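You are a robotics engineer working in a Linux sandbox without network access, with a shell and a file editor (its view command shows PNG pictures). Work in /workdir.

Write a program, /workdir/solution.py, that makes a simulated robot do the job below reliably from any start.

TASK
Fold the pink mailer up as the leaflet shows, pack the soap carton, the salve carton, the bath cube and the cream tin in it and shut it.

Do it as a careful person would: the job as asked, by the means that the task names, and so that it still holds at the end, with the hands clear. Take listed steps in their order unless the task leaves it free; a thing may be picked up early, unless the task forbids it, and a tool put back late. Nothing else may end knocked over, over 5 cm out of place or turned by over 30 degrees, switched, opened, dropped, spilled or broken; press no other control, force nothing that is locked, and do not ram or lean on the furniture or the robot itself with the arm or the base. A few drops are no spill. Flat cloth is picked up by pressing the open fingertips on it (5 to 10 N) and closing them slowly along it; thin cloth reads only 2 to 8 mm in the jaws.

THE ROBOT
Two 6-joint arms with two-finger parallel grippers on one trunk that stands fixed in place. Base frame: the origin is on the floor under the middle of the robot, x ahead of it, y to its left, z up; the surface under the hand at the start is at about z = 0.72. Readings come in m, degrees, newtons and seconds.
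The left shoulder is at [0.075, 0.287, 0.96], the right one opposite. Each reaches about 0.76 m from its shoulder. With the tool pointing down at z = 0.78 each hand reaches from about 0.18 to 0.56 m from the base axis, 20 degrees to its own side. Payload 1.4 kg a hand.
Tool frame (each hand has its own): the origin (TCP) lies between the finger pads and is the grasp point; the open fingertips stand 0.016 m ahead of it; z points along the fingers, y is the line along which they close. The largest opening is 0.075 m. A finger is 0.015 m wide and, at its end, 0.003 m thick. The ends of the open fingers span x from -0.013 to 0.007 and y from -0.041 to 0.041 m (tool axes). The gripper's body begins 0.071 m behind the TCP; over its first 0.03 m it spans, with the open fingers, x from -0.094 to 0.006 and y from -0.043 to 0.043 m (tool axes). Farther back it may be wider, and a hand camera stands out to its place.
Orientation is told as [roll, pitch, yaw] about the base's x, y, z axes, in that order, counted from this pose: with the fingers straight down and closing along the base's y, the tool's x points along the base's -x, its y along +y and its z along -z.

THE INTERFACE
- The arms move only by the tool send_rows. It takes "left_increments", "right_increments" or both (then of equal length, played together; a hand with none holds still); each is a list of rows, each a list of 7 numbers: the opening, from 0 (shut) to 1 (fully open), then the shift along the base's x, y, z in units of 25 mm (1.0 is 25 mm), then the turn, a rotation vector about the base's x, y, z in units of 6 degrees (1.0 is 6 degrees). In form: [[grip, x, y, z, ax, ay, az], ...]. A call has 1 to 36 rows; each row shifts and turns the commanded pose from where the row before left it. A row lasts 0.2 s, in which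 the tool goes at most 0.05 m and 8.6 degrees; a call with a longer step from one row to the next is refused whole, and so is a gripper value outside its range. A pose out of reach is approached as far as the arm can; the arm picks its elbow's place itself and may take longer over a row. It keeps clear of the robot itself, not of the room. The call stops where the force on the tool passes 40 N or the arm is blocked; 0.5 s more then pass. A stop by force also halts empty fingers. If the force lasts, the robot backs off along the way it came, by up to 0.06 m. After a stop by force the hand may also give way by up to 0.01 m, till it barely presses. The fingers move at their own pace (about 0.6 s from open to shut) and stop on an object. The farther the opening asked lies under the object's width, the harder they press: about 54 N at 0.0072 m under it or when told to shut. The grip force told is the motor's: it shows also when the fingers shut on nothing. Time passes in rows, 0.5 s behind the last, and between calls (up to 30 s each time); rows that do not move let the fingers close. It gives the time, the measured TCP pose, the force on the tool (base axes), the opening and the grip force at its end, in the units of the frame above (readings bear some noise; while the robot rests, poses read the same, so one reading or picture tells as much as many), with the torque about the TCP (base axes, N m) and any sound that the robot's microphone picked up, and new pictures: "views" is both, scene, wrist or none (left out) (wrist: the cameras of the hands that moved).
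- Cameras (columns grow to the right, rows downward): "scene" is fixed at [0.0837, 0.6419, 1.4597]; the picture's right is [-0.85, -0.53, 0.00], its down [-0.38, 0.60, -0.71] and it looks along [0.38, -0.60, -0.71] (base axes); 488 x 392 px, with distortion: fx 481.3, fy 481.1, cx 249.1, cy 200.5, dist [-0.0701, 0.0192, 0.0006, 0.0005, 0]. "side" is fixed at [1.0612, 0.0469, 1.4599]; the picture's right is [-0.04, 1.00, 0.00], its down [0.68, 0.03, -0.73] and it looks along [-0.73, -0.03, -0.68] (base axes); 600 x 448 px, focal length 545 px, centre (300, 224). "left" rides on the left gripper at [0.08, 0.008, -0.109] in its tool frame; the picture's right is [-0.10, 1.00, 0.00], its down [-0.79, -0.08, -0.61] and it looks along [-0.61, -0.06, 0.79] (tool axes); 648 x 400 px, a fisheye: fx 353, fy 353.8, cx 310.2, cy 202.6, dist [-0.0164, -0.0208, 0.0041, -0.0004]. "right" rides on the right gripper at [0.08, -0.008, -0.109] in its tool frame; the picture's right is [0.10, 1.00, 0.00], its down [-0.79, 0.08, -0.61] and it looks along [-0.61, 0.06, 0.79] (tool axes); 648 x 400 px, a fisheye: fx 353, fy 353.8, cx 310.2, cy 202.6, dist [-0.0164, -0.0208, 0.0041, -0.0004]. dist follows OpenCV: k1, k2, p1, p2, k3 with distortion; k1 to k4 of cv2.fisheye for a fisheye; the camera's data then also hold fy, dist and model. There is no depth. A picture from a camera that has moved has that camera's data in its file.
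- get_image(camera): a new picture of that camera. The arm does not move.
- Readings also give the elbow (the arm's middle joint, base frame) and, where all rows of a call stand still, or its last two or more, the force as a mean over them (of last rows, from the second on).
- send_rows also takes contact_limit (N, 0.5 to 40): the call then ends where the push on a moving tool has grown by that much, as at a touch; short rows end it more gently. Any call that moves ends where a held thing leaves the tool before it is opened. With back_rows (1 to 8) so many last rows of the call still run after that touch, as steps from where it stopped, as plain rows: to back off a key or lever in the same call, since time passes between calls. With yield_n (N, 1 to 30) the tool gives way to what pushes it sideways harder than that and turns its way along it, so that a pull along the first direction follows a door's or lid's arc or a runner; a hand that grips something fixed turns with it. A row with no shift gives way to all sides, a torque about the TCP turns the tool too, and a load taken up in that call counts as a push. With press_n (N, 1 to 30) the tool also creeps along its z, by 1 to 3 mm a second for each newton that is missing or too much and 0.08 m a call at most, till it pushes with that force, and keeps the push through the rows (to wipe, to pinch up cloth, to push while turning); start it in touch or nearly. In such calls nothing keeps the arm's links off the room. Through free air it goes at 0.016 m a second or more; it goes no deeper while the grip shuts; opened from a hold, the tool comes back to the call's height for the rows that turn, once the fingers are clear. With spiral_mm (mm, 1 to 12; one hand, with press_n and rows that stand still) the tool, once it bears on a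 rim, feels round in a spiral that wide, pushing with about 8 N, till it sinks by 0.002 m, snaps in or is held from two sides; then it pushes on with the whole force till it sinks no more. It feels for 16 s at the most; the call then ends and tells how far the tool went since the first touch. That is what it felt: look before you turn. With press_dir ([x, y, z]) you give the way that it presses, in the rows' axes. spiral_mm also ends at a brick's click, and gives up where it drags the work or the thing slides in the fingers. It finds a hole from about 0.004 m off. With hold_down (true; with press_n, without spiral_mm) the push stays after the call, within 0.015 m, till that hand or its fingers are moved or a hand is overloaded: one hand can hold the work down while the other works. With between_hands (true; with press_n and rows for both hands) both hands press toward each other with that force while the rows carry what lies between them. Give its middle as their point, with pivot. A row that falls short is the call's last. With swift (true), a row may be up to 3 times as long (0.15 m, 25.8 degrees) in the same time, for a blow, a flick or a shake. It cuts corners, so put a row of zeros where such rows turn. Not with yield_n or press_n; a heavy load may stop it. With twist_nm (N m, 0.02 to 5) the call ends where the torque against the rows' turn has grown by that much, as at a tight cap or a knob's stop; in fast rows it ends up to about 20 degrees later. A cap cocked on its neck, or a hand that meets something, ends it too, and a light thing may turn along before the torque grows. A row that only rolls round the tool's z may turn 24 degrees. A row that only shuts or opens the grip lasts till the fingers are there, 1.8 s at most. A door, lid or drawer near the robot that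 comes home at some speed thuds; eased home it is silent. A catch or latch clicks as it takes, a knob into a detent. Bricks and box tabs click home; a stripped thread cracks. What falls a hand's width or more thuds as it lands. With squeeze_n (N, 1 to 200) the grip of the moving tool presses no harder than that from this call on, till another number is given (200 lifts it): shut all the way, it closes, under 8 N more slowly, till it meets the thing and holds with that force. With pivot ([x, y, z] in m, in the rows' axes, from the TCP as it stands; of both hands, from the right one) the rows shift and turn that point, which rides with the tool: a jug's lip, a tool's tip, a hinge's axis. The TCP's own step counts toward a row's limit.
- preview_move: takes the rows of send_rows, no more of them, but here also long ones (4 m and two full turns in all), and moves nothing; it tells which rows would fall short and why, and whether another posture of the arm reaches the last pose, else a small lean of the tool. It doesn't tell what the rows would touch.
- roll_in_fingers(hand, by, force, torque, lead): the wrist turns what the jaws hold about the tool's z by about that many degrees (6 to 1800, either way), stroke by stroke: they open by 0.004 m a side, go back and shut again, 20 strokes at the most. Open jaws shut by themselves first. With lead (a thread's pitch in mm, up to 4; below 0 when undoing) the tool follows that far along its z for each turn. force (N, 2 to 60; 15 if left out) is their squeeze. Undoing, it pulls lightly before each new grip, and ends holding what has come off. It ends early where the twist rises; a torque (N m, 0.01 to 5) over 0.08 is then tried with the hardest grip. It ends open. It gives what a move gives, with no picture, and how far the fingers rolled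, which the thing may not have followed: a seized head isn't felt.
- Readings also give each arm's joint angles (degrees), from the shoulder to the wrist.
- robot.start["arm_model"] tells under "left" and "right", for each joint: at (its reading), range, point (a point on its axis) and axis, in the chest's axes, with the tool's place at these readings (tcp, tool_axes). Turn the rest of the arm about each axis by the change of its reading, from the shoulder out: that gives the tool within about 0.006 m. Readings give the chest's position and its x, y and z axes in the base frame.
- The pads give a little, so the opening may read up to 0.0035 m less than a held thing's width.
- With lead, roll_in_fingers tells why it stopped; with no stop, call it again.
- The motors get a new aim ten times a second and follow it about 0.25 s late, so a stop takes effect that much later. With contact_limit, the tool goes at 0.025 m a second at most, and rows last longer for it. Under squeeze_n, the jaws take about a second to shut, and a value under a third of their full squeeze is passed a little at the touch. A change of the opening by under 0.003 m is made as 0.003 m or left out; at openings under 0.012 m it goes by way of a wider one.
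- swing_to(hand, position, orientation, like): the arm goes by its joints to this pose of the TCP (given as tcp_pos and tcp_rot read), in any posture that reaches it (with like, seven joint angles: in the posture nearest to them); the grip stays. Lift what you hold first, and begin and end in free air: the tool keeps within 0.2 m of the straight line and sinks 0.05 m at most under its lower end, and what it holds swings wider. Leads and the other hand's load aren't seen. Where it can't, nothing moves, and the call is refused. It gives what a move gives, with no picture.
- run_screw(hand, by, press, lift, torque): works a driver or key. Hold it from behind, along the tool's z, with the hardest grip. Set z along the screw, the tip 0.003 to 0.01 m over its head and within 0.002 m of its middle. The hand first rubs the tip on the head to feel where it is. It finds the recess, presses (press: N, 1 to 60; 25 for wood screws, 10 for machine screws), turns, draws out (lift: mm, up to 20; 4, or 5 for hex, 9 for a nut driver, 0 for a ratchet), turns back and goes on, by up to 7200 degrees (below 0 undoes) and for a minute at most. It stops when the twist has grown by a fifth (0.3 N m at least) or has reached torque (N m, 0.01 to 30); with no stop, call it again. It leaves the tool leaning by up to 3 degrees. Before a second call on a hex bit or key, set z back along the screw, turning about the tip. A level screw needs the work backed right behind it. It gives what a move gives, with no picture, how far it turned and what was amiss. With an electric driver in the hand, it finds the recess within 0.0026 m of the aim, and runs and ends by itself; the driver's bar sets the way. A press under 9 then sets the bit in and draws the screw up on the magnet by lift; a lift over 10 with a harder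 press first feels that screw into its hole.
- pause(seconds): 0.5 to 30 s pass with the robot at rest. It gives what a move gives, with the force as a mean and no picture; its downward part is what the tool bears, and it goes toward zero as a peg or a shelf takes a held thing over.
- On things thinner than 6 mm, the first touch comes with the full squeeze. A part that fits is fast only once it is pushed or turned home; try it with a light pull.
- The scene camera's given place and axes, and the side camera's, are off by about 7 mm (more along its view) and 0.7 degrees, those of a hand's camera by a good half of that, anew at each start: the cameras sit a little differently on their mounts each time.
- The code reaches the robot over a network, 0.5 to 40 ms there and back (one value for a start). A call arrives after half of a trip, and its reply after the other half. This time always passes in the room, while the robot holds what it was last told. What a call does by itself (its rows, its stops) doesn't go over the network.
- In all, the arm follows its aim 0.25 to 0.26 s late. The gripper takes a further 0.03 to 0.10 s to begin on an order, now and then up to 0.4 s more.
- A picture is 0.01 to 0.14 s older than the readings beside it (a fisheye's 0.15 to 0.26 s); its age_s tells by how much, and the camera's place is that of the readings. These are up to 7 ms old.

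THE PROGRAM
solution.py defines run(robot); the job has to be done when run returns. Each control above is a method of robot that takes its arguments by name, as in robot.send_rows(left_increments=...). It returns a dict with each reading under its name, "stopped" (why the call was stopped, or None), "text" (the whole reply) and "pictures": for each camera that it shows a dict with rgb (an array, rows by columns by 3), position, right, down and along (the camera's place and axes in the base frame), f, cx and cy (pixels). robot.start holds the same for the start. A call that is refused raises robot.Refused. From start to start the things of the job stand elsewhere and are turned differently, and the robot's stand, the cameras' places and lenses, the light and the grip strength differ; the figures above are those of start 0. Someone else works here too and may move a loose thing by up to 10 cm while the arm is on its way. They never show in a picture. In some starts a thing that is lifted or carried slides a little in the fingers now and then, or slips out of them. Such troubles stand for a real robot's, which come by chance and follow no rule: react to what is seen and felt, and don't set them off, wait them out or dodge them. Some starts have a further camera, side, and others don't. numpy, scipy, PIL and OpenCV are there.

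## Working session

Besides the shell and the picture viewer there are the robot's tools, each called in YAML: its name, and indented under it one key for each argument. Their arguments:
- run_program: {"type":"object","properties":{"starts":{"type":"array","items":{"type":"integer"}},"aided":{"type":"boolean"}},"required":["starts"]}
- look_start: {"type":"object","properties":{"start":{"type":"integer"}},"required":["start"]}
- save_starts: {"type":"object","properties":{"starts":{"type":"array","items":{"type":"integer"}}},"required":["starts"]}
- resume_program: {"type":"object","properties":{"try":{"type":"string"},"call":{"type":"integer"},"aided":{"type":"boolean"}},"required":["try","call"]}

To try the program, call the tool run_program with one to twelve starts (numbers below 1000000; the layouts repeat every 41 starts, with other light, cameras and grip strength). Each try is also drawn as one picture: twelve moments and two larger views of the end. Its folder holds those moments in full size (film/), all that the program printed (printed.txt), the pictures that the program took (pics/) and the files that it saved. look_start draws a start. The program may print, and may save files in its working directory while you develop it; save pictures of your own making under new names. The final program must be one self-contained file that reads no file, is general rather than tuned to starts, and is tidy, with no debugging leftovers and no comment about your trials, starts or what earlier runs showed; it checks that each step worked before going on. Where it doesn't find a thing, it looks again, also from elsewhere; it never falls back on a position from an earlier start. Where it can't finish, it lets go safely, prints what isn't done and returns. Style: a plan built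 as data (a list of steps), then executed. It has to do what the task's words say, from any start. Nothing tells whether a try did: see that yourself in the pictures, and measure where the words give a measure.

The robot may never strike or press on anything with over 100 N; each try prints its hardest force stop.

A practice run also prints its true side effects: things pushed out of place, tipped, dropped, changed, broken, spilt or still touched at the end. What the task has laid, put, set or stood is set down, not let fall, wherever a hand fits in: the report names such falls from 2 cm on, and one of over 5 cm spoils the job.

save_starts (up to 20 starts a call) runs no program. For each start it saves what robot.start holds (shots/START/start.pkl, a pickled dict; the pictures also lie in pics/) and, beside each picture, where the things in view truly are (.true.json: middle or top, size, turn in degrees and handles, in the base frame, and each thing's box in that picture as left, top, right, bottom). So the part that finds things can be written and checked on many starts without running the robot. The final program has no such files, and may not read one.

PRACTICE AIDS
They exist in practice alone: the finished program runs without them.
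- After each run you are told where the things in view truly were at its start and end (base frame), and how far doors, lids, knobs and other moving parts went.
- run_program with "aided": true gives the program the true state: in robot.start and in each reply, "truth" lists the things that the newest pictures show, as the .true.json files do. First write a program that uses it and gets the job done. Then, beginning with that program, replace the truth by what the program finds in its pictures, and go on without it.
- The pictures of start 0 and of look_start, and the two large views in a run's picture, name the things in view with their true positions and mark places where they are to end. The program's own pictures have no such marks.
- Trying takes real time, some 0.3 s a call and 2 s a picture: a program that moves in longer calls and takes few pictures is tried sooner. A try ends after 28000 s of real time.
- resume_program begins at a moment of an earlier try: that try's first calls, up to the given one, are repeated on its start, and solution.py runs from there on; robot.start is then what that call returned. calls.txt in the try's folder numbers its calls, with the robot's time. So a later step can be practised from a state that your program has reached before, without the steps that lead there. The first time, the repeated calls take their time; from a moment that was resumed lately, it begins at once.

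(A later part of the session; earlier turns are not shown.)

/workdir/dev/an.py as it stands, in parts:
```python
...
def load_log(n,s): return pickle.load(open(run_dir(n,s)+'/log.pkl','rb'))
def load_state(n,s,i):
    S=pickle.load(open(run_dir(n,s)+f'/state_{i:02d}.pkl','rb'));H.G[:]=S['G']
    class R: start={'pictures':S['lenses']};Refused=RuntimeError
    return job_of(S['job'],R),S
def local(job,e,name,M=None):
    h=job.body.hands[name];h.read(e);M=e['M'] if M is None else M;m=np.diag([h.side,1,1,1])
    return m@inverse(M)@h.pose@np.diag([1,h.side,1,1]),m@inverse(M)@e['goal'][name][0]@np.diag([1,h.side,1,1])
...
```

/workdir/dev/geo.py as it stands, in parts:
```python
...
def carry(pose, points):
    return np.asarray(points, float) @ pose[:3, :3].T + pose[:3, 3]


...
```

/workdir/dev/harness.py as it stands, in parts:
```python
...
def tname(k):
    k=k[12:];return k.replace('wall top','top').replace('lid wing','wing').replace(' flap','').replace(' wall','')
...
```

```bash
cd /workdir/dev; cat > /tmp/t.py <<'E'
from an import *
for s in (12,21,0,13,30):
    print('==',s)
    job,S=load_state(119,s,12)
    seen=False
    for e in load_log(119,s):
        if e['call']=='send_rows' and e['n']>S['n'] and ('fold_tuck' in e['where'] or 'shut_lid:423' in e['where'] or 'shut_lid:429' in e['where']):
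            p,g=local(job,e,'right');R=e['M'][:3,:3].T
            pl,gl=local(job,e,'left')
            t={tname(k['name']):k['now'] for k in e.get('truth') or [] if 'now' in k}
            print(e['n'],e['where'].split('/')[-1],p[:3,3],'off',(p-g)[:3,3],'F',R@e['goal']['right'][1][:3],'felt',R@np.array(e['right_contact_force']),'L',(pl-gl)[:3,3],R@np.array(e['left_contact_force']))
            if 'shut_lid:429' in e['where']: break
E
python3 - < /tmp/t.py
```

```text
== 12
744 fold_tuck:400 [ 32.6  45.7 229.1] off [-2.4 -1.  -1.7] F [0. 0. 0.] felt [ 5.5 -4.9 -2.8] L [0.3 0.3 3.3] [-1.   0.6  0.4]
745 fold_tuck:401 [ 34.4  45.2 207.1] off [-0.6 -1.5 -1.6] F [0. 0. 0.] felt [-4.3  4.7  1.3] L [0.3 0.3 3.2] [-0.2  2.  -0.1]
749 fold_tuck:402 [ 35.1  35.  208.9] off [ 0.1 10.2  6.5] F [0. 0. 0.] felt [-2.2  4.2  1.6] L [-0.8 -0.4  3.5] [-0.2  0.9  1.1]
753 fold_tuck:402 [ 35.3  29.9 207.5] off [0.3 5.1 5.1] F [-0.3 -1.1 -0.7] felt [0.1 3.3 0.5] L [-1.  -1.   3.6] [0.4 0.5 0.2]
757 fold_tuck:402 [ 35.6  27.3 206.6] off [0.6 2.5 4.2] F [-0.5 -1.7 -1.7] felt [0.3 3.2 1.1] L [-1.1 -1.3  3.6] [-0.1 -0.   0.4]
761 fold_tuck:402 [ 34.6  19.4 201.7] off [-0.4  5.8  8.3] F [-0.7 -1.8 -2.6] felt [-1.1  5.8  4.1] L [-1.  -2.5  2. ] [-1.4 -0.5  0.4]
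765 fold_tuck:402 [ 34.6  18.5 201.3] off [-0.4  4.8  7.9] F [-0.6 -1.6 -4.3] felt [-0.4  5.3  4.8] L [-1.1 -2.6  2. ] [-2.4 -0.5  0.4]
769 fold_tuck:402 [ 34.6  18.  200.8] off [-0.4  4.4  7.4] F [-0.5 -1.6 -6. ] felt [0.6 4.1 5.8] L [-1.  -2.6  2. ] [-1.7 -1.1  0.1]
773 fold_tuck:402 [ 33.8   6.7 174.3] off [-1.2  1.6 -3.1] F [-0.3 -1.7 -7.5] felt [1.  2.  7.2] L [-1.  -2.7  1.9] [-1.4 -0.9 -0.1]
777 fold_tuck:402 [ 34.1   5.2 157.1] off [-0.9 -0.6 -2.2] F [-0.4 -2.5 -6.5] felt [0.3 2.6 8.1] L [-1.  -2.7  1.8] [-0.9 -1.3  0. ]
781 fold_tuck:402 [ 35.6  -0.5 140.8] off [  0.6 -13.9  -7.1] F [-0.3 -2.8 -5.9] felt [ 2.  -0.3  4.3] L [-1.1 -2.5  1.9] [-1.3  0.1 -0.3]
785 fold_tuck:402 [ 36.    1.3 141.2] off [  1.  -12.1  -6.7] F [-0.1 -1.2 -5. ] felt [-2.5  0.9  4.5] L [-1.  -2.4  1.9] [-0.1  0.1 -1.7]
789 fold_tuck:402 [ 36.9   3.9 141. ] off [ 1.9 -9.6 -6.9] F [-0.3  0.4 -4.1] felt [ 1.1 -3.9  3.2] L [-1.1 -2.   2.2] [ 0.1  0.5 -0.8]
793 fold_tuck:403 [ 36.6  10.1 141.7] off [ 1.6 -6.2 -0.7] F [ 0.  0. -5.] felt [ 2.  -3.4  5. ] L [-1.2 -2.3  2.3] [ 0.3  0.  -0.9]
809 shut_lid:423 [ 34.4  -3.5 135. ] off [-0.6 -5.8  2.9] F [-0. -1. -5.] felt [-2.5  2.6  5.8] L [ 1.2 -0.2  0.5] [ 1.5 -1.4  0.8]
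818 shut_lid:429 [ 35.  -17.5 116.1] off [ 5.  -3.2  5.8] F [ 0.   1.5 -4.5] felt [-1.5 -0.4  6.4] L [-0.2  0.7 -2.3] [ 0.5  4.4 -2.2]
== 21
674 fold_tuck:400 [ 32.1  52.4 230.6] off [-2.9  0.7 -0.3] F [0. 0. 0.] felt [ 3.5 -2.3 -1.2] L [-0.5 -0.3  1.1] [-1.4  1.8  1.1]
675 fold_tuck:401 [ 33.7  53.3 213.5] off [-1.3  1.5  4.6] F [0. 0. 0.] felt [-2.8  2.8  1.7] L [-0.6 -0.3  1.1] [-0.8  1.   1.3]
679 fold_tuck:402 [ 33.6  39.9 209.5] off [-1.4 10.2  6.2] F [0. 0. 0.] felt [-5.1  5.4  0.9] L [-1.8 -0.7  1.3] [-0.5  1.5  0.5]
683 fold_tuck:402 [ 33.2  36.4 207.6] off [-1.8  6.7  4.3] F [-0.4 -0.9 -0.8] felt [-1.   5.   1.5] L [-2.2 -1.1  1.3] [-0.3  0.6  0.8]
687 fold_tuck:402 [ 32.9  34.5 206.9] off [-2.1  4.8  3.6] F [-0.7 -1.5 -1.4] felt [-0.7  3.2  1.4] L [-2.2 -1.4  1.4] [-0.1  0.6  1. ]
691 fold_tuck:402 [ 33.3  24.3 202.2] off [-1.7  6.1  7.5] F [-0.9 -1.6 -2.1] felt [-1.   4.3  3.3] L [-2.7 -2.3  0.6] [-1.4  0.5 -0.2]
695 fold_tuck:402 [ 33.5  23.6 201.4] off [-1.5  5.4  6.7] F [-1.  -1.5 -3.6] felt [-0.9  4.7  4.2] L [-2.7 -2.5  0.4] [-1.2  0.3  0.6]
699 fold_tuck:402 [ 33.7  22.  200.1] off [-1.3  3.7  5.4] F [-1.  -1.6 -5. ] felt [2.8 1.9 2.6] L [-2.7 -2.7  0.5] [-0.8  0.3 -0.2]
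703 fold_tuck:402 [ 32.9   8.2 179.3] off [-2.1 -0.9  0.3] F [-0.8 -1.7 -6.2] felt [0.6 2.8 6.4] L [-2.7 -2.7  0.2] [-1.7 -0.6  0.2]
707 fold_tuck:402 [ 33.8   4.6 156.1] off [-1.2 -4.6 -4.8] F [-0.6 -1.5 -6.4] felt [0.5 0.3 6. ] L [-2.7 -2.7  0.3] [-2.2 -0.4 -0.3]
711 fold_tuck:402 [ 34.8   5.5 155.5] off [-0.2 -3.7 -5.4] F [-0.6 -1.3 -5.4] felt [0.8 0.8 5. ] L [-2.7 -2.7  0.3] [-1.5 -1.6 -0.7]
715 fold_tuck:402 [ 34.4   5.7 155.8] off [-0.6 -3.6 -5.1] F [-0.6 -1.4 -4.1] felt [1.1 0.8 4.1] L [-2.7 -2.7  0.3] [-1.  -0.1 -0.5]
719 fold_tuck:402 [ 36.1   7.9 151.7] off [ 1.1 -8.6  2.5] F [-0.7 -1.4 -2.9] felt [ 2.7 -2.2  4.7] L [-2.7 -2.6  0.3] [-0.3 -0.2 -1.3]
723 fold_tuck:402 [ 36.8   9.8 149.4] off [ 1.8 -6.6  0.2] F [-0.9  0.6 -4.5] felt [ 0.5 -0.9  5.6] L [-2.7 -2.6  0.4] [-1.3  0.8 -0.4]
727 fold_tuck:402 [ 37.4  11.4 146.4] off [ 2.4 -5.  -2.8] F [-1.2  2.  -5.1] felt [ 3.2 -4.1  4. ] L [-2.7 -2.6  0.4] [-0.8  0.8  0.1]
731 fold_tuck:403 [ 36.5  12.4 145.1] off [ 1.5 -6.6  0.9] F [ 0.  0. -5.] felt [ 1.4 -3.5  6.2] L [-2.5 -1.8  0.4] [-0.2 -0.2 -0.6]
747 shut_lid:423 [ 36.   -9.1 134.3] off [  1.  -11.4   2.2] F [-0. -1. -5.] felt [-2.3  0.7  6.1] L [ 1.4  0.2 -4.1] [ 1.  -2.   0.4]
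756 shut_lid:429 [ 39.  -26.1 104.8] off [  9.  -11.8  -5.6] F [ 0.   1.5 -4.5] felt [-1.   0.9  1.7] L [-0.4  2.8 -2.5] [-0.3  3.9 -2.4]
== 0
665 fold_tuck:400 [ 34.4  56.  228.2] off [-0.6  1.6 -2.7] F [0. 0. 0.] felt [ 2.9 -2.8 -2.5] L [-0.9 -0.6  6.3] [-0.9  1.5  0.7]
666 fold_tuck:401 [ 35.3  54.6 208.7] off [ 0.3  0.2 -0.2] F [0. 0. 0.] felt [-2.4  2.3  0.3] L [-0.9 -0.6  6.3] [-1.6  1.7 -0.3]
670 fold_tuck:402 [ 35.2  40.6 205.8] off [0.2 8.3 2.1] F [0. 0. 0.] felt [-3.6  7.2  1.1] L [-1.5 -1.3  6.4] [-0.1  1.4  0.1]
674 fold_tuck:402 [ 36.1  34.8 204.6] off [1.1 2.5 0.9] F [-0.1 -1.6  0.2] felt [ 1.3  1.5 -1.5] L [-2.8 -2.3  6.8] [-0.3 -0.2  0.5]
678 fold_tuck:402 [ 35.2  27.3 201.3] off [0.2 6.6 6. ] F [-0.2 -2.4  0.1] felt [-1.4  5.2  2.7] L [-2.8 -3.1  6.4] [-1.6  0.1 -0.2]
682 fold_tuck:402 [ 35.4  25.9 200.3] off [0.4 5.2 5. ] F [-0.3 -2.5 -1. ] felt [-1.5  5.3  2.6] L [-2.8 -3.3  6.2] [-0.6  0.8 -0.6]
686 fold_tuck:402 [ 35.6  24.5 199.6] off [0.6 3.9 4.3] F [-0.4 -2.7 -1.9] felt [2.7 0.8 1.4] L [-2.7 -3.5  5.9] [-0.8 -1.3 -0.8]
690 fold_tuck:402 [ 34.6  18.7 192.7] off [-0.4  7.4 13. ] F [-0.3 -3.  -2.7] felt [-0.1  4.1  6.1] L [-2.7 -3.7  5. ] [-0.8 -0.7  0.1]
694 fold_tuck:402 [ 34.5  14.7 188.8] off [-0.5  3.4  9. ] F [-0.4 -2.9 -5.9] felt [0.6 3.5 7.2] L [-2.7 -3.8  5. ] [-0.9 -2.  -0.7]
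698 fold_tuck:402 [ 34.7   7.7 178.8] off [-0.3 -3.5 -1. ] F [-0.2 -2.6 -8.2] felt [0.8 2.3 6.5] L [-2.7 -3.8  5. ] [-2.6 -0.2 -0.3]
702 fold_tuck:402 [ 37.8  -1.2 146.2] off [  2.8 -12.2 -15.5] F [ 0.2 -2.2 -8.1] felt [-0.5  0.9  6.4] L [-2.8 -3.6  5.1] [-0.6 -0.7 -1.1]
706 fold_tuck:402 [ 38.3   0.3 147.6] off [  3.3 -10.7 -14. ] F [ 0.6 -1.7 -4. ] felt [-2.3  1.7  3.5] L [-2.8 -3.7  5.1] [-0.8 -0.4 -0.9]
710 fold_tuck:402 [ 39.6   1.8 150.3] off [  4.6  -9.3 -11.4] F [ 0.8 -1.3 -0.2] felt [ 0.1 -1.6  0.4] L [-2.8 -3.4  5.2] [-0.1  0.2 -2. ]
714 fold_tuck:402 [ 40.8   8.6 158.1] off [ 5.8 -9.5  8.2] F [ 0.7 -0.9  2.7] felt [ 0.8 -2.3  2.3] L [-2.6 -1.8  5.7] [ 1.   0.6 -0.4]
718 fold_tuck:402 [ 40.6  12.3 153.1] off [ 5.6 -5.8  3.2] F [ 0.1  1.5 -0.6] felt [-1.3 -0.6  4.6] L [-2.4 -0.7  5.6] [-0.4  0.9 -1.1]
722 fold_tuck:402 [ 40.   16.3 150.6] off [ 5.  -1.8  0.7] F [-0.7  2.9 -2.1] felt [ 1.2 -2.9  3.2] L [-1.8  0.4  5.6] [-0.5 -0.7  0.4]
726 fold_tuck:403 [ 38.   17.5 148.8] off [ 3.  -3.   3.7] F [ 0.  0. -5.] felt [ 2.  -2.4  8.3] L [-1.6  0.2  5.4] [-0.   0.4 -0.5]
742 shut_lid:423 [ 39.7 -16.2 126.6] off [  4.7 -18.5  -5.5] F [ 0. -1. -5.] felt [-3.7  1.2  5.4] L [ 2.1 -0.7 -0.1] [ 1.9 -2.3  0.9]
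751 shut_lid:429 [ 40.6 -30.   99. ] off [ 10.6 -15.7 -11.3] F [-0.   1.5 -4.5] felt [-2.3 -0.   2.3] L [1.  5.  3.8] [ 0.7  3.8 -1.1]
== 13
713 fold_tuck:400 [ 36.3  57.5 228.8] off [ 1.3  0.9 -2.1] F [0. 0. 0.] felt [ 4.7 -4.4 -3.4] L [-0.2 -1.5  3.6] [0.1 2.7 0.5]
714 fold_tuck:401 [ 37.3  57.6 205.2] off [ 2.3  0.9 -3.7] F [0. 0. 0.] felt [-5.4  7.1  1.1] L [-0.2 -1.6  3.6] [-0.6  1.6  0. ]
718 fold_tuck:402 [ 36.8  43.1 204.3] off [1.8 8.6 0.3] F [0. 0. 0.] felt [-1.1  3.7 -0.7] L [-0.4 -1.9  3.6] [-0.6  2.3  0.4]
722 fold_tuck:402 [ 37.8  38.3 204.1] off [2.8 3.8 0.1] F [ 0.  -1.5  0.9] felt [-1.9  4.3 -0.2] L [-1.4 -2.8  3.9] [-0.7  1.6  0.3]
726 fold_tuck:402 [ 38.9  27.  202.2] off [3.9 4.3 6.4] F [-0.  -2.7  1.4] felt [-4.1  7.4  2.4] L [-2.9 -4.3  4.6] [-0.8  1.3  0. ]
730 fold_tuck:402 [ 39.   24.7 201.1] off [4.  2.  5.2] F [-0.1 -2.7  0.4] felt [0.4 2.7 1. ] L [-3.1 -4.7  4.6] [-0.8  0.7 -0.5]
734 fold_tuck:402 [ 38.6  24.6 201. ] off [3.6 1.9 5.1] F [-0.2 -2.5 -0.5] felt [-1.1  4.8  3.2] L [-3.1 -4.8  4.6] [-0.1  1.4 -0.9]
738 fold_tuck:402 [ 36.8  23.4 193.9] off [ 1.8 10.3 13.5] F [-0.2 -2.5 -1.4] felt [1.4 3.8 3.1] L [-2.8 -6.6  2.4] [ 0.4 -3.2 -0.1]
742 fold_tuck:402 [ 36.8  22.2 192.4] off [ 1.8  9.1 12. ] F [-0.1 -2.8 -3.9] felt [0.2 4.7 6.1] L [-2.5 -6.5  2.4] [-0.  -1.  -0.1]
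746 fold_tuck:402 [ 36.7  20.3 190.3] off [1.7 7.2 9.9] F [ 0.  -3.1 -6.1] felt [0.7 3.5 8.4] L [-2.5 -6.7  2.3] [-1.5 -1.9 -0.2]
750 fold_tuck:402 [ 36.4  27.6 169.1] off [ 1.4 15.   6.8] F [ 0.2 -3.2 -7.9] felt [0.5 3.9 9.1] L [-2.3 -7.2  1.8] [-1.  -1.9 -0.9]
754 fold_tuck:402 [ 36.3  26.9 169. ] off [ 1.3 14.3  6.7] F [ 0.4 -4.7 -7.6] felt [-3.1  7.4 12.5] L [-2.3 -7.3  1.7] [-1.4 -2.1  0. ]
758 fold_tuck:402 [ 36.4  26.3 168.9] off [ 1.4 13.7  6.6] F [ 0.5 -5.5 -7.1] felt [-0.5  6.7 11.2] L [-2.4 -7.4  1.6] [-2.  -2.2 -1.2]
762 fold_tuck:402 [ 36.5  26.1 167.4] off [ 1.5  6.6 16.9] F [ 0.5 -6.1 -6.6] felt [ 1.7  3.3 12.4] L [-2.3 -7.6  1.5] [-1.2 -3.2 -1.4]
766 fold_tuck:402 [ 37.4  29.9 154.2] off [ 2.4 10.5  3.8] F [ 0.5 -4.1 -8. ] felt [-1.3  7.4 12.2] L [-3.1 -8.8  1. ] [-0.4 -3.4 -1.6]
770 fold_tuck:402 [ 37.5  29.7 154.1] off [ 2.5 10.3  3.7] F [ 0.4 -4.6 -7.7] felt [-2.5  7.1 10.5] L [-3.  -8.8  0.9] [-1.9 -1.7 -1.8]
774 fold_tuck:403 [ 35.8  31.5 143.5] off [ 0.8  9.8 -2.2] F [ 0.  0. -5.] felt [1.4 2.4 4.4] L [-3.1 -8.   1.2] [-1.  -1.3 -1. ]
790 shut_lid:423 [ 37.8  -6.1 119.9] off [  2.8  -8.4 -12.2] F [ 0. -1. -5.] felt [-1.4  2.9  1.7] L [ 1.5 -0.4  0.7] [ 1.  -2.7  0.1]
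799 shut_lid:429 [ 35.1 -18.2  95.6] off [  5.1  -3.9 -14.8] F [-0.   1.5 -4.5] felt [-2.1  2.2  0. ] L [ 0.7 -4.3 -2.1] [ 0.3  4.6 -2.7]
== 30
740 fold_tuck:400 [ 35.4  44.1 227.2] off [ 0.4 -1.7 -3.5] F [0. 0. 0.] felt [ 3.  -2.3 -1.4] L [-2.4 -3.4  4.1] [-0.6  1.5  0.6]
741 fold_tuck:401 [ 35.   44.5 209.1] off [-0.  -1.3  0.5] F [0. 0. 0.] felt [-3.4  3.8  1.9] L [-2.5 -3.4  4.1] [-0.2  2.2  0.8]
745 fold_tuck:402 [ 36.3  33.8 207.5] off [1.3 9.8 5.3] F [0. 0. 0.] felt [-0.6  3.8  1.4] L [-3.5 -4.5  4. ] [0.2 1.7 0.2]
749 fold_tuck:402 [ 36.6  28.4 206.2] off [1.6 4.3 3.9] F [-0.3 -1.8 -0.3] felt [-2.5  7.2  2. ] L [-4.  -5.1  4.3] [-0.8  0.3  0.8]
753 fold_tuck:402 [ 37.2  25.2 204.7] off [2.2 1.2 2.4] F [-0.6 -2.6 -0.9] felt [-2.1  5.2  2. ] L [-4.4 -5.6  4.3] [-0.3 -0.1  0.4]
757 fold_tuck:402 [ 36.7  18.1 201.3] off [1.7 5.2 8.2] F [-0.9 -3.2 -1.5] felt [-1.6  7.8  4.8] L [-4.4 -7.   3.2] [-0.4 -1.1 -0.4]
761 fold_tuck:402 [ 37.   15.8 200. ] off [2.  2.9 6.8] F [-0.9 -3.4 -3. ] felt [1.1 3.9 4.3] L [-4.3 -7.   3.2] [-1.4 -2.  -1. ]
765 fold_tuck:402 [ 36.9  11.8 196.6] off [ 1.9 -1.1  3.4] F [-0.9 -3.6 -4.5] felt [3.1 1.8 2.7] L [-4.3 -7.2  3.2] [-2.4 -1.7 -0.9]
769 fold_tuck:402 [ 36.8  -2.6 168.6] off [ 1.8 -7.  -8.5] F [-0.9 -3.5 -5.5] felt [1.1 2.5 5. ] L [-4.3 -7.2  3.1] [-0.4 -1.5 -0.4]
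773 fold_tuck:402 [ 36.6  -2.4 168.6] off [ 1.6 -6.8 -8.5] F [-1.1 -3.3 -3.6] felt [3.  1.7 3.1] L [-4.3 -7.2  3.1] [-1.1  0.1 -0.4]
777 fold_tuck:402 [ 36.   -2.1 168.9] off [ 1.  -6.5 -8.2] F [-1.3 -3.2 -1.7] felt [1.2 3.7 3.5] L [-4.3 -7.1  3.1] [-0.6 -2.1 -0.5]
781 fold_tuck:402 [ 35.7  -1.7 164.7] off [ 0.7 -7.   5.7] F [-1.4 -3.2  0.1] felt [ 2.4 -1.1  4. ] L [-4.3 -7.1  3.1] [-0.3 -0.1 -0.7]
785 fold_tuck:402 [ 35.8  -1.1 159.5] off [ 0.8 -6.4  0.5] F [-1.2 -1.6 -2.4] felt [-0.2  0.8  5.3] L [-4.3 -7.1  3.1] [-0.4 -0.5 -0.3]
789 fold_tuck:402 [ 36.9   0.  157.1] off [ 1.9 -5.2 -1.9] F [-1.3 -0.5 -3.4] felt [ 3.7 -3.7  4.4] L [-4.3 -7.1  3.2] [-0.4 -0.4 -0.4]
793 fold_tuck:402 [ 37.5   5.3 143.8] off [ 2.5 -7.7 -3.9] F [-1.4  0.2 -3.3] felt [ 3.4 -3.6  3.7] L [-4.3 -7.   3.2] [ 0.  -0.7  0.3]
797 fold_tuck:402 [ 37.4   6.2 144.1] off [ 2.4 -6.7 -3.5] F [-1.5  0.9 -2.8] felt [ 0.8 -2.1  4.5] L [-4.3 -6.9  3.2] [-1.4 -0.1  0.2]
801 fold_tuck:402 [ 37.1   7.4 144.7] off [ 2.1 -5.6 -3. ] F [-1.6  1.5 -2.3] felt [ 4.7 -5.8  2.6] L [-4.2 -6.6  3.4] [0.5 0.1 0.3]
805 fold_tuck:403 [ 37.4  11.4 144.5] off [ 2.4 -4.5  2.3] F [ 0.  0. -5.] felt [ 1.6 -2.7  6.6] L [-3.7 -5.4  3.4] [-0.4 -0.5 -1.1]
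821 shut_lid:423 [ 36.6  -6.8 131.6] off [ 1.6 -9.2 -0.5] F [ 0. -1. -5.] felt [-2.6  1.2  6.1] L [-0.7 -2.7  0.6] [ 0.8  0.5 -1.1]
830 shut_lid:429 [ 37.2 -25.1 104.8] off [  7.2 -10.8  -5.6] F [-0.   1.5 -4.5] felt [0.1 0.1 4.1] L [-2.9 -0.1 -2.2] [ 1.   5.4 -1.9]
```

```bash
cd /workdir; for s in 9 30 21 12; do echo "== $s"; awk '/^\[6\]/{f=1} /^\[7\]/{f=0} f' runs/119_start$s/out.txt | head -34 | cut -c1-210; done; cat dev/dry.py
```

```text
== 9
[6] call 278 t 552 real 1092: fold the right side wall (right)
  282 look r at [416. -20. -94.] moved [1.6 0.  0.1] ERR [-1.8 -0.9  0. ]
  290 look r at [415. -21. -94.] moved [-0.  -0.4  0. ] ERR [-2.6 -1.3  0. ] Router 41(41)
  306 look l at [417. -18. -93.] moved [1.7 2.5 0.2] ERR [-0.9  1.3  0.2] | Rtop 52~55
    310 gather:200 12/12 l [74.3  0.6 46.5] w 26.2 BOX [-0.  2. -0.] LFear 82 Linner 14 RFear 88 front 75 LBear 77 Router 83 Rtop 64 Rinner 15 back 68 RBear 89
    314 gather:200 4/4 l [74.1  0.7 49.7] w 33.4
    318 roll_in:260 7/7 r [85.  27.2 46.6] w 35.7 RFear 93 Router 90 Rtop 80 Rinner 34
    322 roll_in:264 6/6 r [82.5 27.8 40.7] w 31.9 N 2 Rtop 83 Rinner 50
    326 gather:200 3/3 l [75.   0.5 46.4] w 26.2 RFear 90 Rtop 92 Rinner 40
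   !! 336 fold_side:334/press_tabs:289 stopped: stopped in row 6 (right hand): the held thing left the tool; the commanded pose is now the
   !! 341 fold_side:334/press_tabs:289 stopped: stopped in row 11 (right hand): the force on the tool passed its limit at 46 N (the readin
   !! 341 fold_side:334/press_tabs:289 heard: click, click
fold the right side wall: a move was stopped: stopped in row 11 (right hand): the force on the tool passed its limit at 46 N (the readings are from after the stop); the commanded pose is now the measured one
   !! 350 carry_out:343 stopped: stopped in row 3 (right hand): the force on the tool passed its limit at 40 N (the reading
  357 look lr at [ 291. -112.  -64.] moved [-124.3  -92.3   29.9] ERR [-98.   73.8  18. ] tilt 29 Router 26(89) Rinner -4(119) | LFear 69~86 RFear 89~87 front 84~89 LBear 62~91 Rtop 39~60 back 84~91 RBear 89~87
fold the right side wall: the mailer is not seen well
   !! 359 carry_out:343 stopped: stopped in row 9 (right hand): the held thing left the tool; the commanded pose is now the
STOPPED could not fold the right side wall
end [6] call 362 t 704 real 1445 cpu 66 pics 156
== 30
[6] call 299 t 586 real 1157: fold the right side wall (right)
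  303 look r at [426. -19. -93.] moved [ 1.4 -0.   0.1] ERR [ 0.6  0.4 -0. ]
  311 look r at [425. -19. -93.] moved [-0.8  0.  -0. ] ERR [-0.9  0.4 -0.1] Router 40(40) | RFear 88~88
  327 look l at [426. -19. -93.] moved [ 0.8 -0.4  0. ] ERR [-0.1  0.  -0. ] | RFear 83~88 Rtop 51~55
    331 gather:200 12/12 l [73.6 -3.9 44.8] w 26.7 RFear 89 Router 78 Rtop 64 Rinner 18 front 75 LBear 76 RBear 88 Linner 13 back 68 LFear 78
    335 gather:200 4/4 l [73.5 -4.1 48.1] w 33.3
    339 roll_in:260 7/7 r [85.5 24.8 46. ] w 35.1 Router 90 Rtop 91 Rinner 24
    343 roll_in:264 6/6 r [83.9 24.9 38. ] w 31.8 Rtop 94 Rinner 43
    347 gather:200 3/3 l [74.2 -4.5 45. ] w 26.7
fold the right side wall: the tabs do not click
  375 look lr at [417. -89. -96.] moved [ -8.8 -70.2  -3.3] ERR [-0.8  1.1 -0.4] Router 90(90) | RFear 90~88 Rtop 75~60 Rinner 104~35 front 86~88 LBear 62~92 RBear 89~90 back 82~83 LFear 53~87
  375 drag [426. -20. -93.]
  385 look lr at [428. -26. -93.] moved [3.2 0.5 0.1] ERR [-0.6  0.  -0.6]
  390 look lr at [426. -22. -93.] moved [ 0.  -1.5 -0.1] ERR [-0.6  0.3 -0.5]
  399 look lr at [424. -22. -93.] moved [-1.9  0.5  0.3] ERR [ 0.5  0.8 -0.2]
  403 look lr at [424. -23. -93.] moved [-0.1 -1.  -0. ] ERR [ 0.4 -0.2 -0.3] Router 90(90) Rinner 44(103)
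  407 look l at [423. -23. -93.] moved [-0.8 -0.1 -0.2] ERR [-0.4 -0.3 -0.4]
    410 gather:200 10/10 l [ 72.1 -14.8  49.8] w 26.7 BOX [0. 8. 0.] Rtop 76 Rinner 103 front 91 LBear 62 back 85 LFear 53
   !! 417 fold_side:334/press_tabs:289 heard: click, click
  427 look lr at [432. -27. -92.] moved [ 8.2 -4.4  0.5] ERR [ 0.2 -0.7  0.1] Router 90(90) | Rtop 84~90 Rinner 96~90 front 91~93 back 88~87 LFear 58~87
== 21
[6] call 280 t 560 real 1107: fold the right side wall (right)
  284 look r at [419. -10. -91.] moved [-1.6 -0.8 -0. ] ERR [-2.5 -2.3  0.1]
  292 look r at [420. -10. -91.] moved [ 0.1 -0.1  0. ] ERR [-1.6 -2.   0.2] Router 42(42) | RFear 89~87 back 68~69
  308 look l at [421.  -9. -91.] moved [ 1.3  1.4 -0.2] ERR [-0.3 -0.5  0. ] | RFear 82~87 Rtop 49~55
    312 gather:200 11/11 l [73.1  1.7 48.1] w 26.8 RFear 87 Rtop 68 Router 80 Rinner 18 front 75 RBear 89 Linner 14 back 68 LFear 82 Rwing -3 LBear 76
    316 gather:200 4/4 l [72.7  1.9 50.5] w 33.4
    320 roll_in:260 7/7 r [84.7 24.1 48. ] w 35.2 RFear 96 Rtop 74 Router 90 Rinner 34
    324 roll_in:264 6/6 r [82.8 27.2 40.8] w 32.1 N 2 Rtop 70 Rinner 62
    328 gather:200 3/3 l [73.3  1.5 47.9] w 26.4 RFear 92 Rtop 79 Rinner 54
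   !! 335 fold_side:334/press_tabs:289 heard: click, click
  346 look lr at [419. -12. -92.] moved [-1.9 -2.9 -0.8] ERR [ 0.1 -0.2 -0.7] Router 85(90) | RFear 90~87 Rtop 81~90 Rinner 98~90 front 88~89 RBear 90~88 back 91~90 LBear 73~89
== 12
[6] call 342 t 644 real 1268: fold the right side wall (right)
  346 look r at [419. -21. -94.] moved [ 1.1 -1.5  0. ] ERR [-0.4 -0.7 -0.1]
  354 look r at [418. -22. -94.] moved [-0.4 -1.8 -0. ] ERR [-1.4 -1.6 -0.2] Router 41(41) | RFear 88~73
  370 look l at [419. -20. -94.] moved [ 1.1  1.8 -0.2] ERR [-0.3  0.2 -0.3] | Rtop 57~55 RFear 82~73
    374 gather:200 12/12 l [74.7 -1.4 45.6] w 26.0 front 75 Rinner 17 Rtop 70 Router 78 RBear 89 LFear 79 RFear 88 back 68 LBear 72 Linner 19
    378 gather:200 4/4 l [74.6 -1.2 48.9] w 33.7
    382 roll_in:260 7/7 r [87.  24.  49.2] w 34.4 Rinner 28 Rtop 81 Router 88 RFear 100
    386 roll_in:264 6/6 r [84.  25.9 41.3] w 30.5 Rinner 38 Rtop 94 Router 90 RFear 90
    390 gather:200 3/3 l [75.7 -1.2 45.6] w 26.3 Rinner 35 Rtop 97
   !! 396 fold_side:334/press_tabs:288 heard: click, click
  407 look lr at [416. -28. -95.] moved [-2.5 -7.1 -0.5] ERR [-0.4  0.1  0.3] Router 89(90) | front 90~92 Rinner 87~90 Rtop 93~90 RBear 90~87 LFear 68~87 RFear 90~73 back 90~90 LBear 61~86
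# offline run with a perfect robot and no vision
import harness as H
from harness import *
import glob,json,body as Bd
def truth_of(s):
    T={}
    for f in glob.glob(f'/workdir/shots/{s}/pics/*.true.json'):
        for t in json.load(open(f))['things']: T[t['name']]=t
    return T
class Fake:
    class Refused(Exception): pass
    def __init__(s,start): s.start=start;s.t=0;s.n=0;s.pics=0
    def send_rows(s,**k):
        s.t+=0.5+0.2*len(k.get('left_increments') or k['right_increments']);s.n+=1;return dict(stopped=None,heard='click')
    def pause(s,seconds): s.t+=seconds
def take(s,r):
    s.clicks+=1
    for h in s.hands.values(): h.joints=h.wanted;h.width=h.opening
Body.take=take
def views(s,hands): s.robot.pics+=len(hands)+2;return []
Job.views=views
def look(s,hands,loose=(),*a,**k): s.views(hands);return 0,[]
Job.look=look
req=Job.require
def require(s,c,m):
    if not any(w in m for w in ('fingers','go down','close','folded','slipped','come up','click','degrees')): req(s,c,m)
Job.require=require
Job.find_item=lambda s,name,*a:s.items[name]
Job.view=lambda s,*a:type('V',(),{'agreement':lambda s,t:np.array([999,0])})()
def start(s):
    d=pickle.load(open(f'/workdir/shots/{s}/start.pkl','rb'));T=truth_of(s);job=Job(Fake(d))
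    job.mailer=Thing('mailer',BLANK,tpose(T['pink mailer']));job.calibrated=True
    job.items={k:Thing(k,FORMS[k][0],tpose(T[k])) for k in GOODS}
    views=[View(p,inverse(TABLE)@camera_pose(p),(1,1)) for k,p in d['pictures'].items() if k in('scene','side')]
    near,far,job.right,job.left=map_table(views,job.mailer);job.near=round(near/50)*50.;job.far=job.near+430
    return job
def dry(s,verbose=False):
    t0=time.time();job=start(s);out=[];m0=xy(job.mailer.pose)
    keep={}
    for n in ('drag','set_aside'):
        keep[n]=getattr(P,n)
        setattr(P,n,(lambda n:lambda job,*a:(out.append('D' if n=='drag' else 'A'+a[0][:2]),keep[n](job,*a))[1])(n))
    P.ATTEMPTS=1;P.print=lambda *a:out.append('!!'+str(a[0]))
    try:
        job.stand_back(*job.body.hands.values())
        plan=[(st,sp) for st in make_plan(job) for sp in st.steps]
        out+=[f'{xy(st.stance)}{st.steps[0].side[0]}' for st,sp in plan if sp is st.steps[0]]
        for i,(st,sp) in enumerate(plan):
            if i==10 and verbose: job.seek_items(['bath cube'])
            out.append(str(i));carry_out(job,st,sp)
    except Trouble as e: out.append('STOP '+str(e))
    except Exception: out.append(traceback.format_exc())
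    for n in keep: setattr(P,n,keep[n])
    print(s,m0,job.near,*out,f'| t {job.robot.t:.0f} n {job.robot.n} p {job.robot.pics} cpu {time.time()-t0:.0f}',flush=True)
    return job
if __name__=='__main__':
    for s in sys.argv[1:]: dry(int(s),True)
```

```bash
cd /workdir/dev; cat > /tmp/t.py <<'E'
from an import *
for s in (30,9,21,12,33,0,13,37):
    print('==',s)
    job,S=load_state(119,s,6);k=0
    for e in load_log(119,s):
        if e['call']=='send_rows' and e['n']>S['n'] and ('press_tabs' in e['where'] or 'squeeze' in e['where']):
            p,g=local(job,e,'right');R=e['M'][:3,:3].T
            pl,gl=local(job,e,'left')
            palm=carry(p,PALM)
            if 'squeeze:271' in e['where']: continue
            print(e['n'],e['where'].split('/')[-1],p[:3,3],'off',(p-g)[:3,3],'palm',palm,'w',round(e['right_grip_width']*1000,1),round(e['right_grasp_force']),'L',pl[:3,3],e.get('heard') or '')
            k+=1
            if 'press_tabs:295' in e['where'] or k>(11 if s in(30,9) else 4): break
E
python3 - < /tmp/t.py
```

```text
== 30
352 squeeze:272 [94.6 27.5 20. ] off [-0.4  1.5  4. ] palm [ 98.3 -35.5  69.4] w 9.0 49 L [73.4 -4.9 45.1] 
353 press_tabs:288 [101.7  26.9  18.7] off [5.1 0.9 2.4] palm [ 97.2 -36.   68.4] w 13.8 2 L [73.3 -5.  45. ] 
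354 press_tabs:289 [106.3  21.3   8.9] off [ 9.7 -4.7 -2.4] palm [101.  -40.8  59.5] w 13.8 1 L [73.2 -4.8 44.9] 
355 press_tabs:292 [99.2 26.4 16.5] off [4.5 0.4 0.5] palm [ 98.1 -36.3  66.5] w 8.4 50 L [73.1 -4.8 45. ] 
356 press_tabs:288 [116.2  22.3  14.3] off [15.1 -3.7 -2. ] palm [109.  -39.5  64.9] w 13.2 2 L [72.4 -5.6 44.4] 
357 press_tabs:289 [122.6  15.2   5.6] off [ 21.5 -10.8  -5.7] palm [114.1 -45.5  57.3] w 13.5 3 L [72.3 -5.3 44.2] 
358 press_tabs:292 [109.2  24.3  16.5] off [10.  -1.7  0.5] palm [106.5 -38.   67. ] w 8.4 46 L [72.4 -5.6 44.3] 
359 press_tabs:288 [118.4  24.   16.5] off [ 7.2 -2.   0.2] palm [114.1 -38.4  66.8] w 13.5 2 L [72.1 -6.  43.9] 
360 press_tabs:289 [126.   14.7   5.4] off [ 14.8 -11.3  -5.9] palm [120.1 -46.   57.5] w 13.8 3 L [71.7 -6.2 43.6] 
361 press_tabs:292 [116.2  24.1  16.4] off [ 7.  -1.9  0.4] palm [114.6 -38.2  66.9] w 8.4 46 L [72.3 -6.8 43.6] 
362 press_tabs:288 [167.1  20.   13.9] off [49.  -6.  -2.4] palm [151.4 -40.7  64. ] w 15.9 22 L [ 87.1 -27.    6.2] 
363 press_tabs:289 [172.5  11.5   5.7] off [ 54.4 -14.5  -5.6] palm [155.4 -47.8  56.9] w 16.8 25 L [ 87.2 -26.7   6.1] 
== 9
331 squeeze:272 [93.6 32.5 23.6] off [-1.4  6.5  7.6] palm [ 96.4 -31.3  72.2] w 8.7 52 L [73.9  0.2 46.9] 
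332 press_tabs:288 [99.8 30.1 19.8] off [4.2 4.1 3.4] palm [ 94.7 -33.   69. ] w 12.9 2 L [73.8  0.2 46.8] 
333 press_tabs:289 [103.2  22.8   8.9] off [ 7.6 -3.2 -2.4] palm [ 97.3 -39.2  59.6] w 12.9 1 L [73.7  0.3 46.6] 
334 press_tabs:292 [96.8 28.1 18.1] off [3.2 2.1 2.1] palm [ 94.9 -34.8  67.9] w 8.4 52 L [73.8  0.2 46.7] 
335 press_tabs:288 [109.7  24.7  14.6] off [11.  -1.3 -1.7] palm [103.  -37.4  64.9] w 13.3 3 L [72.2 -0.7 45.7] 
336 press_tabs:289 [104.1  28.5  15.7] off [5.3 2.5 4.4] palm [ 98.6 -34.7  64.8] w 12.9 1 L [68.4  1.7 53.4] 
337 press_tabs:289 [104.2  28.   15.5] off [5.5 2.  4.1] palm [ 98.6 -35.1  64.7] w 12.9 0 L [71.7  0.7 46.5] 
338 press_tabs:289 [112.9  17.8   3.5] off [14.1 -8.2 -7.8] palm [105.3 -43.   55.3] w 13.3 4 L [71.2  0.9 46.5] 
339 press_tabs:292 [103.3  25.3  16.9] off [ 6.5 -0.7  0.9] palm [101.2 -37.3  67. ] w 8.4 52 L [71.   0.1 46.4] 
340 press_tabs:288 [112.8  23.7  15. ] off [ 7.6 -2.3 -1.4] palm [108.1 -38.   66.1] w 13.3 2 L [70.7  0.1 45.8] 
341 press_tabs:289 [108.8  25.4  12.3] off [ 3.6 -0.6  1. ] palm [104.6 -37.2  62.3] w 12.9 0 L [66.7  2.6 53.3] click, click
== 21
333 squeeze:272 [95.2 31.1 23.3] off [0.2 5.1 7.3] palm [ 97.5 -32.4  72.2] w 9.0 52 L [72.8  1.3 48.1] 
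334 press_tabs:288 [102.9  28.2  20. ] off [5.7 2.2 3.6] palm [ 98.  -34.8  69.4] w 13.0 2 L [72.5  1.5 47.8] 
335 press_tabs:289 [103.9  14.7   0.1] off [  6.7 -11.3 -11.2] palm [ 98.7 -45.3  53.1] w 13.0 1 L [71.8  1.6 47.6] click, click
336 press_tabs:295 [100.5  15.9   2.5] off [  1.8 -10.1  -9. ] palm [ 97.1 -44.6  55.1] w 15.6 0 L [71.7  1.4 47.5] 
== 12
395 squeeze:272 [95.1 30.2 23.1] off [0.1 4.2 7.1] palm [ 98.5 -33.3  72.1] w 9.0 54 L [75.4 -1.7 45.8] 
396 press_tabs:288 [104.7  27.2  20.4] off [7.6 1.2 4.1] palm [ 99.4 -35.8  69.8] w 12.9 2 L [75.6 -2.  45. ] click, click
397 press_tabs:289 [109.9  18.6   4.7] off [12.8 -7.4 -6.7] palm [103.4 -42.7  56. ] w 12.7 1 L [75.6 -1.8 44.1] 
398 press_tabs:295 [105.8  18.7   4.9] off [ 7.3 -7.3 -6.5] palm [101.4 -42.5  56.6] w 15.5 0 L [75.7 -1.9 44.1] 
== 33
334 squeeze:272 [96.4 31.4 21. ] off [1.4 5.4 5. ] palm [ 99.6 -32.   70.1] w 9.0 50 L [70.1  1.7 48.5] 
335 press_tabs:288 [104.5  28.6  17.7] off [6.1 2.6 1.3] palm [ 99.7 -34.5  67. ] w 13.0 1 L [69.6  1.9 48.3] 
336 press_tabs:289 [106.7  21.9   6. ] off [ 8.3 -4.1 -5.4] palm [101.3 -39.8  57. ] w 12.9 1 L [69.6  1.8 48.1] click, click
337 press_tabs:295 [101.9  22.4   7. ] off [ 2.  -3.6 -4.4] palm [ 99.  -39.2  58.3] w 15.9 0 L [69.4  1.7 48.1] 
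== 0
345 squeeze:272 [93.7 29.8 19.3] off [-1.3  3.8  3.3] palm [ 96.8 -34.   67.7] w 9.0 54 L [73.9 -0.5 46.2] 
346 press_tabs:288 [100.8  26.5  14.8] off [ 5.2  0.5 -1.5] palm [ 96.2 -36.3  64.5] w 13.0 2 L [73.7 -0.3 45.9] click, click
347 press_tabs:289 [100.5  18.3   3.5] off [ 4.9 -7.7 -7.8] palm [ 95.8 -42.9  55.1] w 13.0 2 L [73.6 -0.2 45.8] 
348 press_tabs:295 [98.  19.3  5.3] off [ 0.9 -6.7 -6.1] palm [ 94.8 -42.2  56.8] w 15.8 0 L [73.6 -0.3 45.8] 
== 13
388 squeeze:272 [95.4 31.3 20.3] off [0.4 5.3 4.3] palm [ 98.8 -32.4  68.9] w 9.1 40 L [72.9 -1.9 46.3] 
389 press_tabs:288 [100.8  30.3  18.3] off [3.4 4.3 2. ] palm [ 96.8 -33.2  67.2] w 13.1 2 L [72.9 -2.  46.2] 
390 press_tabs:289 [102.5  23.4   6.4] off [ 5.1 -2.6 -4.9] palm [ 98.2 -38.9  56.8] w 12.8 0 L [72.8 -1.8 46. ] click, click
391 press_tabs:295 [97.7 24.   7.4] off [-1.1 -2.  -4.1] palm [ 95.7 -38.5  57.6] w 15.7 0 L [72.8 -1.9 46. ] 
== 37
345 squeeze:272 [94.9 30.2 20.1] off [-0.1  4.2  4.1] palm [ 98.2 -33.5  68.7] w 9.1 51 L [72.1  0.9 46.8] 
346 press_tabs:288 [103.4  28.4  16.8] off [6.5 2.4 0.5] palm [ 98.  -35.   65.7] w 12.9 2 L [71.6  1.3 46.4] 
347 press_tabs:289 [108.4  23.2   7.2] off [11.5 -2.8 -4.1] palm [101.7 -39.3  57.2] w 12.7 1 L [71.5  1.4 46.2] click, click
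348 press_tabs:295 [101.8  23.9   7.7] off [ 3.5 -2.1 -3.7] palm [ 97.9 -38.7  57.8] w 15.9 0 L [71.4  1.2 46.2] 
```

```bash
cd /workdir/dev; cat > /tmp/t.py <<'E'
from an import *
job,S=load_state(119,30,6)
for e in load_log(119,30):
    if e['n'] in (348,349,350):
        print(e['n'],e['args'])
        for t in e.get('truth') or []:
            if 'ear' in t['name'] or t['name'].endswith(('front wall','back wall','mailer')): print('  ',t)
E
python3 - < /tmp/t.py | cut -c1-420
```

```text
348 {'camera': 'side'}
   {'name': 'pink mailer', 'centre': [0.428, -0.026, 0.721], 'size': [0.196, 0.108, 0.003], 'yaw': -93.0, 'tilt': 0, 'foot_top_z': [0.72, 0.723]}
   {'name': 'pink mailer right back ear', 'centre': [0.455, -0.123, 0.75], 'handles': [[0.436, -0.122, 0.748]], 'moves': 'turns', 'axis': [-0.06, 0.0, -1.0], 'pivot': [0.479, -0.123, 0.751], 'now': 89.3, 'shut_open': [90.0, 0.0]}
   {'name': 'pink mailer left front ear', 'centre': [0.403, 0.075, 0.749], 'handles': [[0.421, 0.078, 0.744]], 'moves': 'turns', 'axis': [-0.02, 0.0, -1.0], 'pivot': [0.379, 0.072, 0.751], 'now': 78.0, 'shut_open': [90.0, 0.0]}
   {'name': 'pink mailer right front ear', 'centre': [0.393, -0.119, 0.749], 'handles': [[0.411, -0.12, 0.744]], 'moves': 'turns', 'axis': [0.02, 0.0, 1.0], 'pivot': [0.37, -0.118, 0.751], 'now': 89.4, 'shut_open': [90.0, 0.0]}
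   {'name': 'pink mailer left back ear', 'centre': [0.465, 0.073, 0.75], 'handles': [[0.448, 0.079, 0.748]], 'moves': 'turns', 'axis': [0.06, 0.0, 1.0], 'pivot': [0.488, 0.066, 0.751], 'now': 75.3, 'shut_open': [90.0, 0.0]}
349 {'camera': 'scene'}
   {'name': 'pink mailer', 'centre': [0.428, -0.026, 0.721], 'size': [0.196, 0.108, 0.003], 'yaw': -93.0, 'tilt': 0, 'foot_top_z': [0.72, 0.723]}
   {'name': 'pink mailer right back ear', 'centre': [0.455, -0.123, 0.75], 'handles': [[0.436, -0.122, 0.748]], 'moves': 'turns', 'axis': [-0.06, 0.0, -1.0], 'pivot': [0.479, -0.123, 0.751], 'now': 89.3, 'shut_open': [90.0, 0.0]}
   {'name': 'pink mailer left front ear', 'centre': [0.403, 0.075, 0.749], 'handles': [[0.421, 0.078, 0.744]], 'moves': 'turns', 'axis': [-0.02, 0.0, -1.0], 'pivot': [0.379, 0.072, 0.751], 'now': 78.0, 'shut_open': [90.0, 0.0]}
   {'name': 'pink mailer right front ear', 'centre': [0.393, -0.119, 0.749], 'handles': [[0.411, -0.12, 0.744]], 'moves': 'turns', 'axis': [0.02, 0.0, 1.0], 'pivot': [0.37, -0.118, 0.751], 'now': 89.4, 'shut_open': [90.0, 0.0]}
   {'name': 'pink mailer left back ear', 'centre': [0.465, 0.073, 0.75], 'handles': [[0.448, 0.079, 0.748]], 'moves': 'turns', 'axis': [0.06, 0.0, 1.0], 'pivot': [0.488, 0.066, 0.751], 'now': 75.3, 'shut_open': [90.0, 0.0]}
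350 {'camera': 'left'}
   {'name': 'pink mailer', 'centre': [0.428, -0.026, 0.721], 'size': [0.196, 0.108, 0.003], 'yaw': -93.0, 'tilt': 0, 'foot_top_z': [0.72, 0.723]}
   {'name': 'pink mailer right back ear', 'centre': [0.455, -0.123, 0.75], 'handles': [[0.436, -0.122, 0.748]], 'moves': 'turns', 'axis': [-0.06, 0.0, -1.0], 'pivot': [0.479, -0.123, 0.751], 'now': 89.3, 'shut_open': [90.0, 0.0]}
   {'name': 'pink mailer left front ear', 'centre': [0.403, 0.075, 0.749], 'handles': [[0.421, 0.078, 0.744]], 'moves': 'turns', 'axis': [-0.02, 0.0, -1.0], 'pivot': [0.379, 0.072, 0.751], 'now': 78.0, 'shut_open': [90.0, 0.0]}
   {'name': 'pink mailer right front ear', 'centre': [0.393, -0.119, 0.749], 'handles': [[0.411, -0.12, 0.744]], 'moves': 'turns', 'axis': [0.02, 0.0, 1.0], 'pivot': [0.37, -0.118, 0.751], 'now': 89.4, 'shut_open': [90.0, 0.0]}
   {'name': 'pink mailer left back ear', 'centre': [0.465, 0.073, 0.75], 'handles': [[0.448, 0.079, 0.748]], 'moves': 'turns', 'axis': [0.06, 0.0, 1.0], 'pivot': [0.488, 0.066, 0.751], 'now': 75.3, 'shut_open': [90.0, 0.0]}
```

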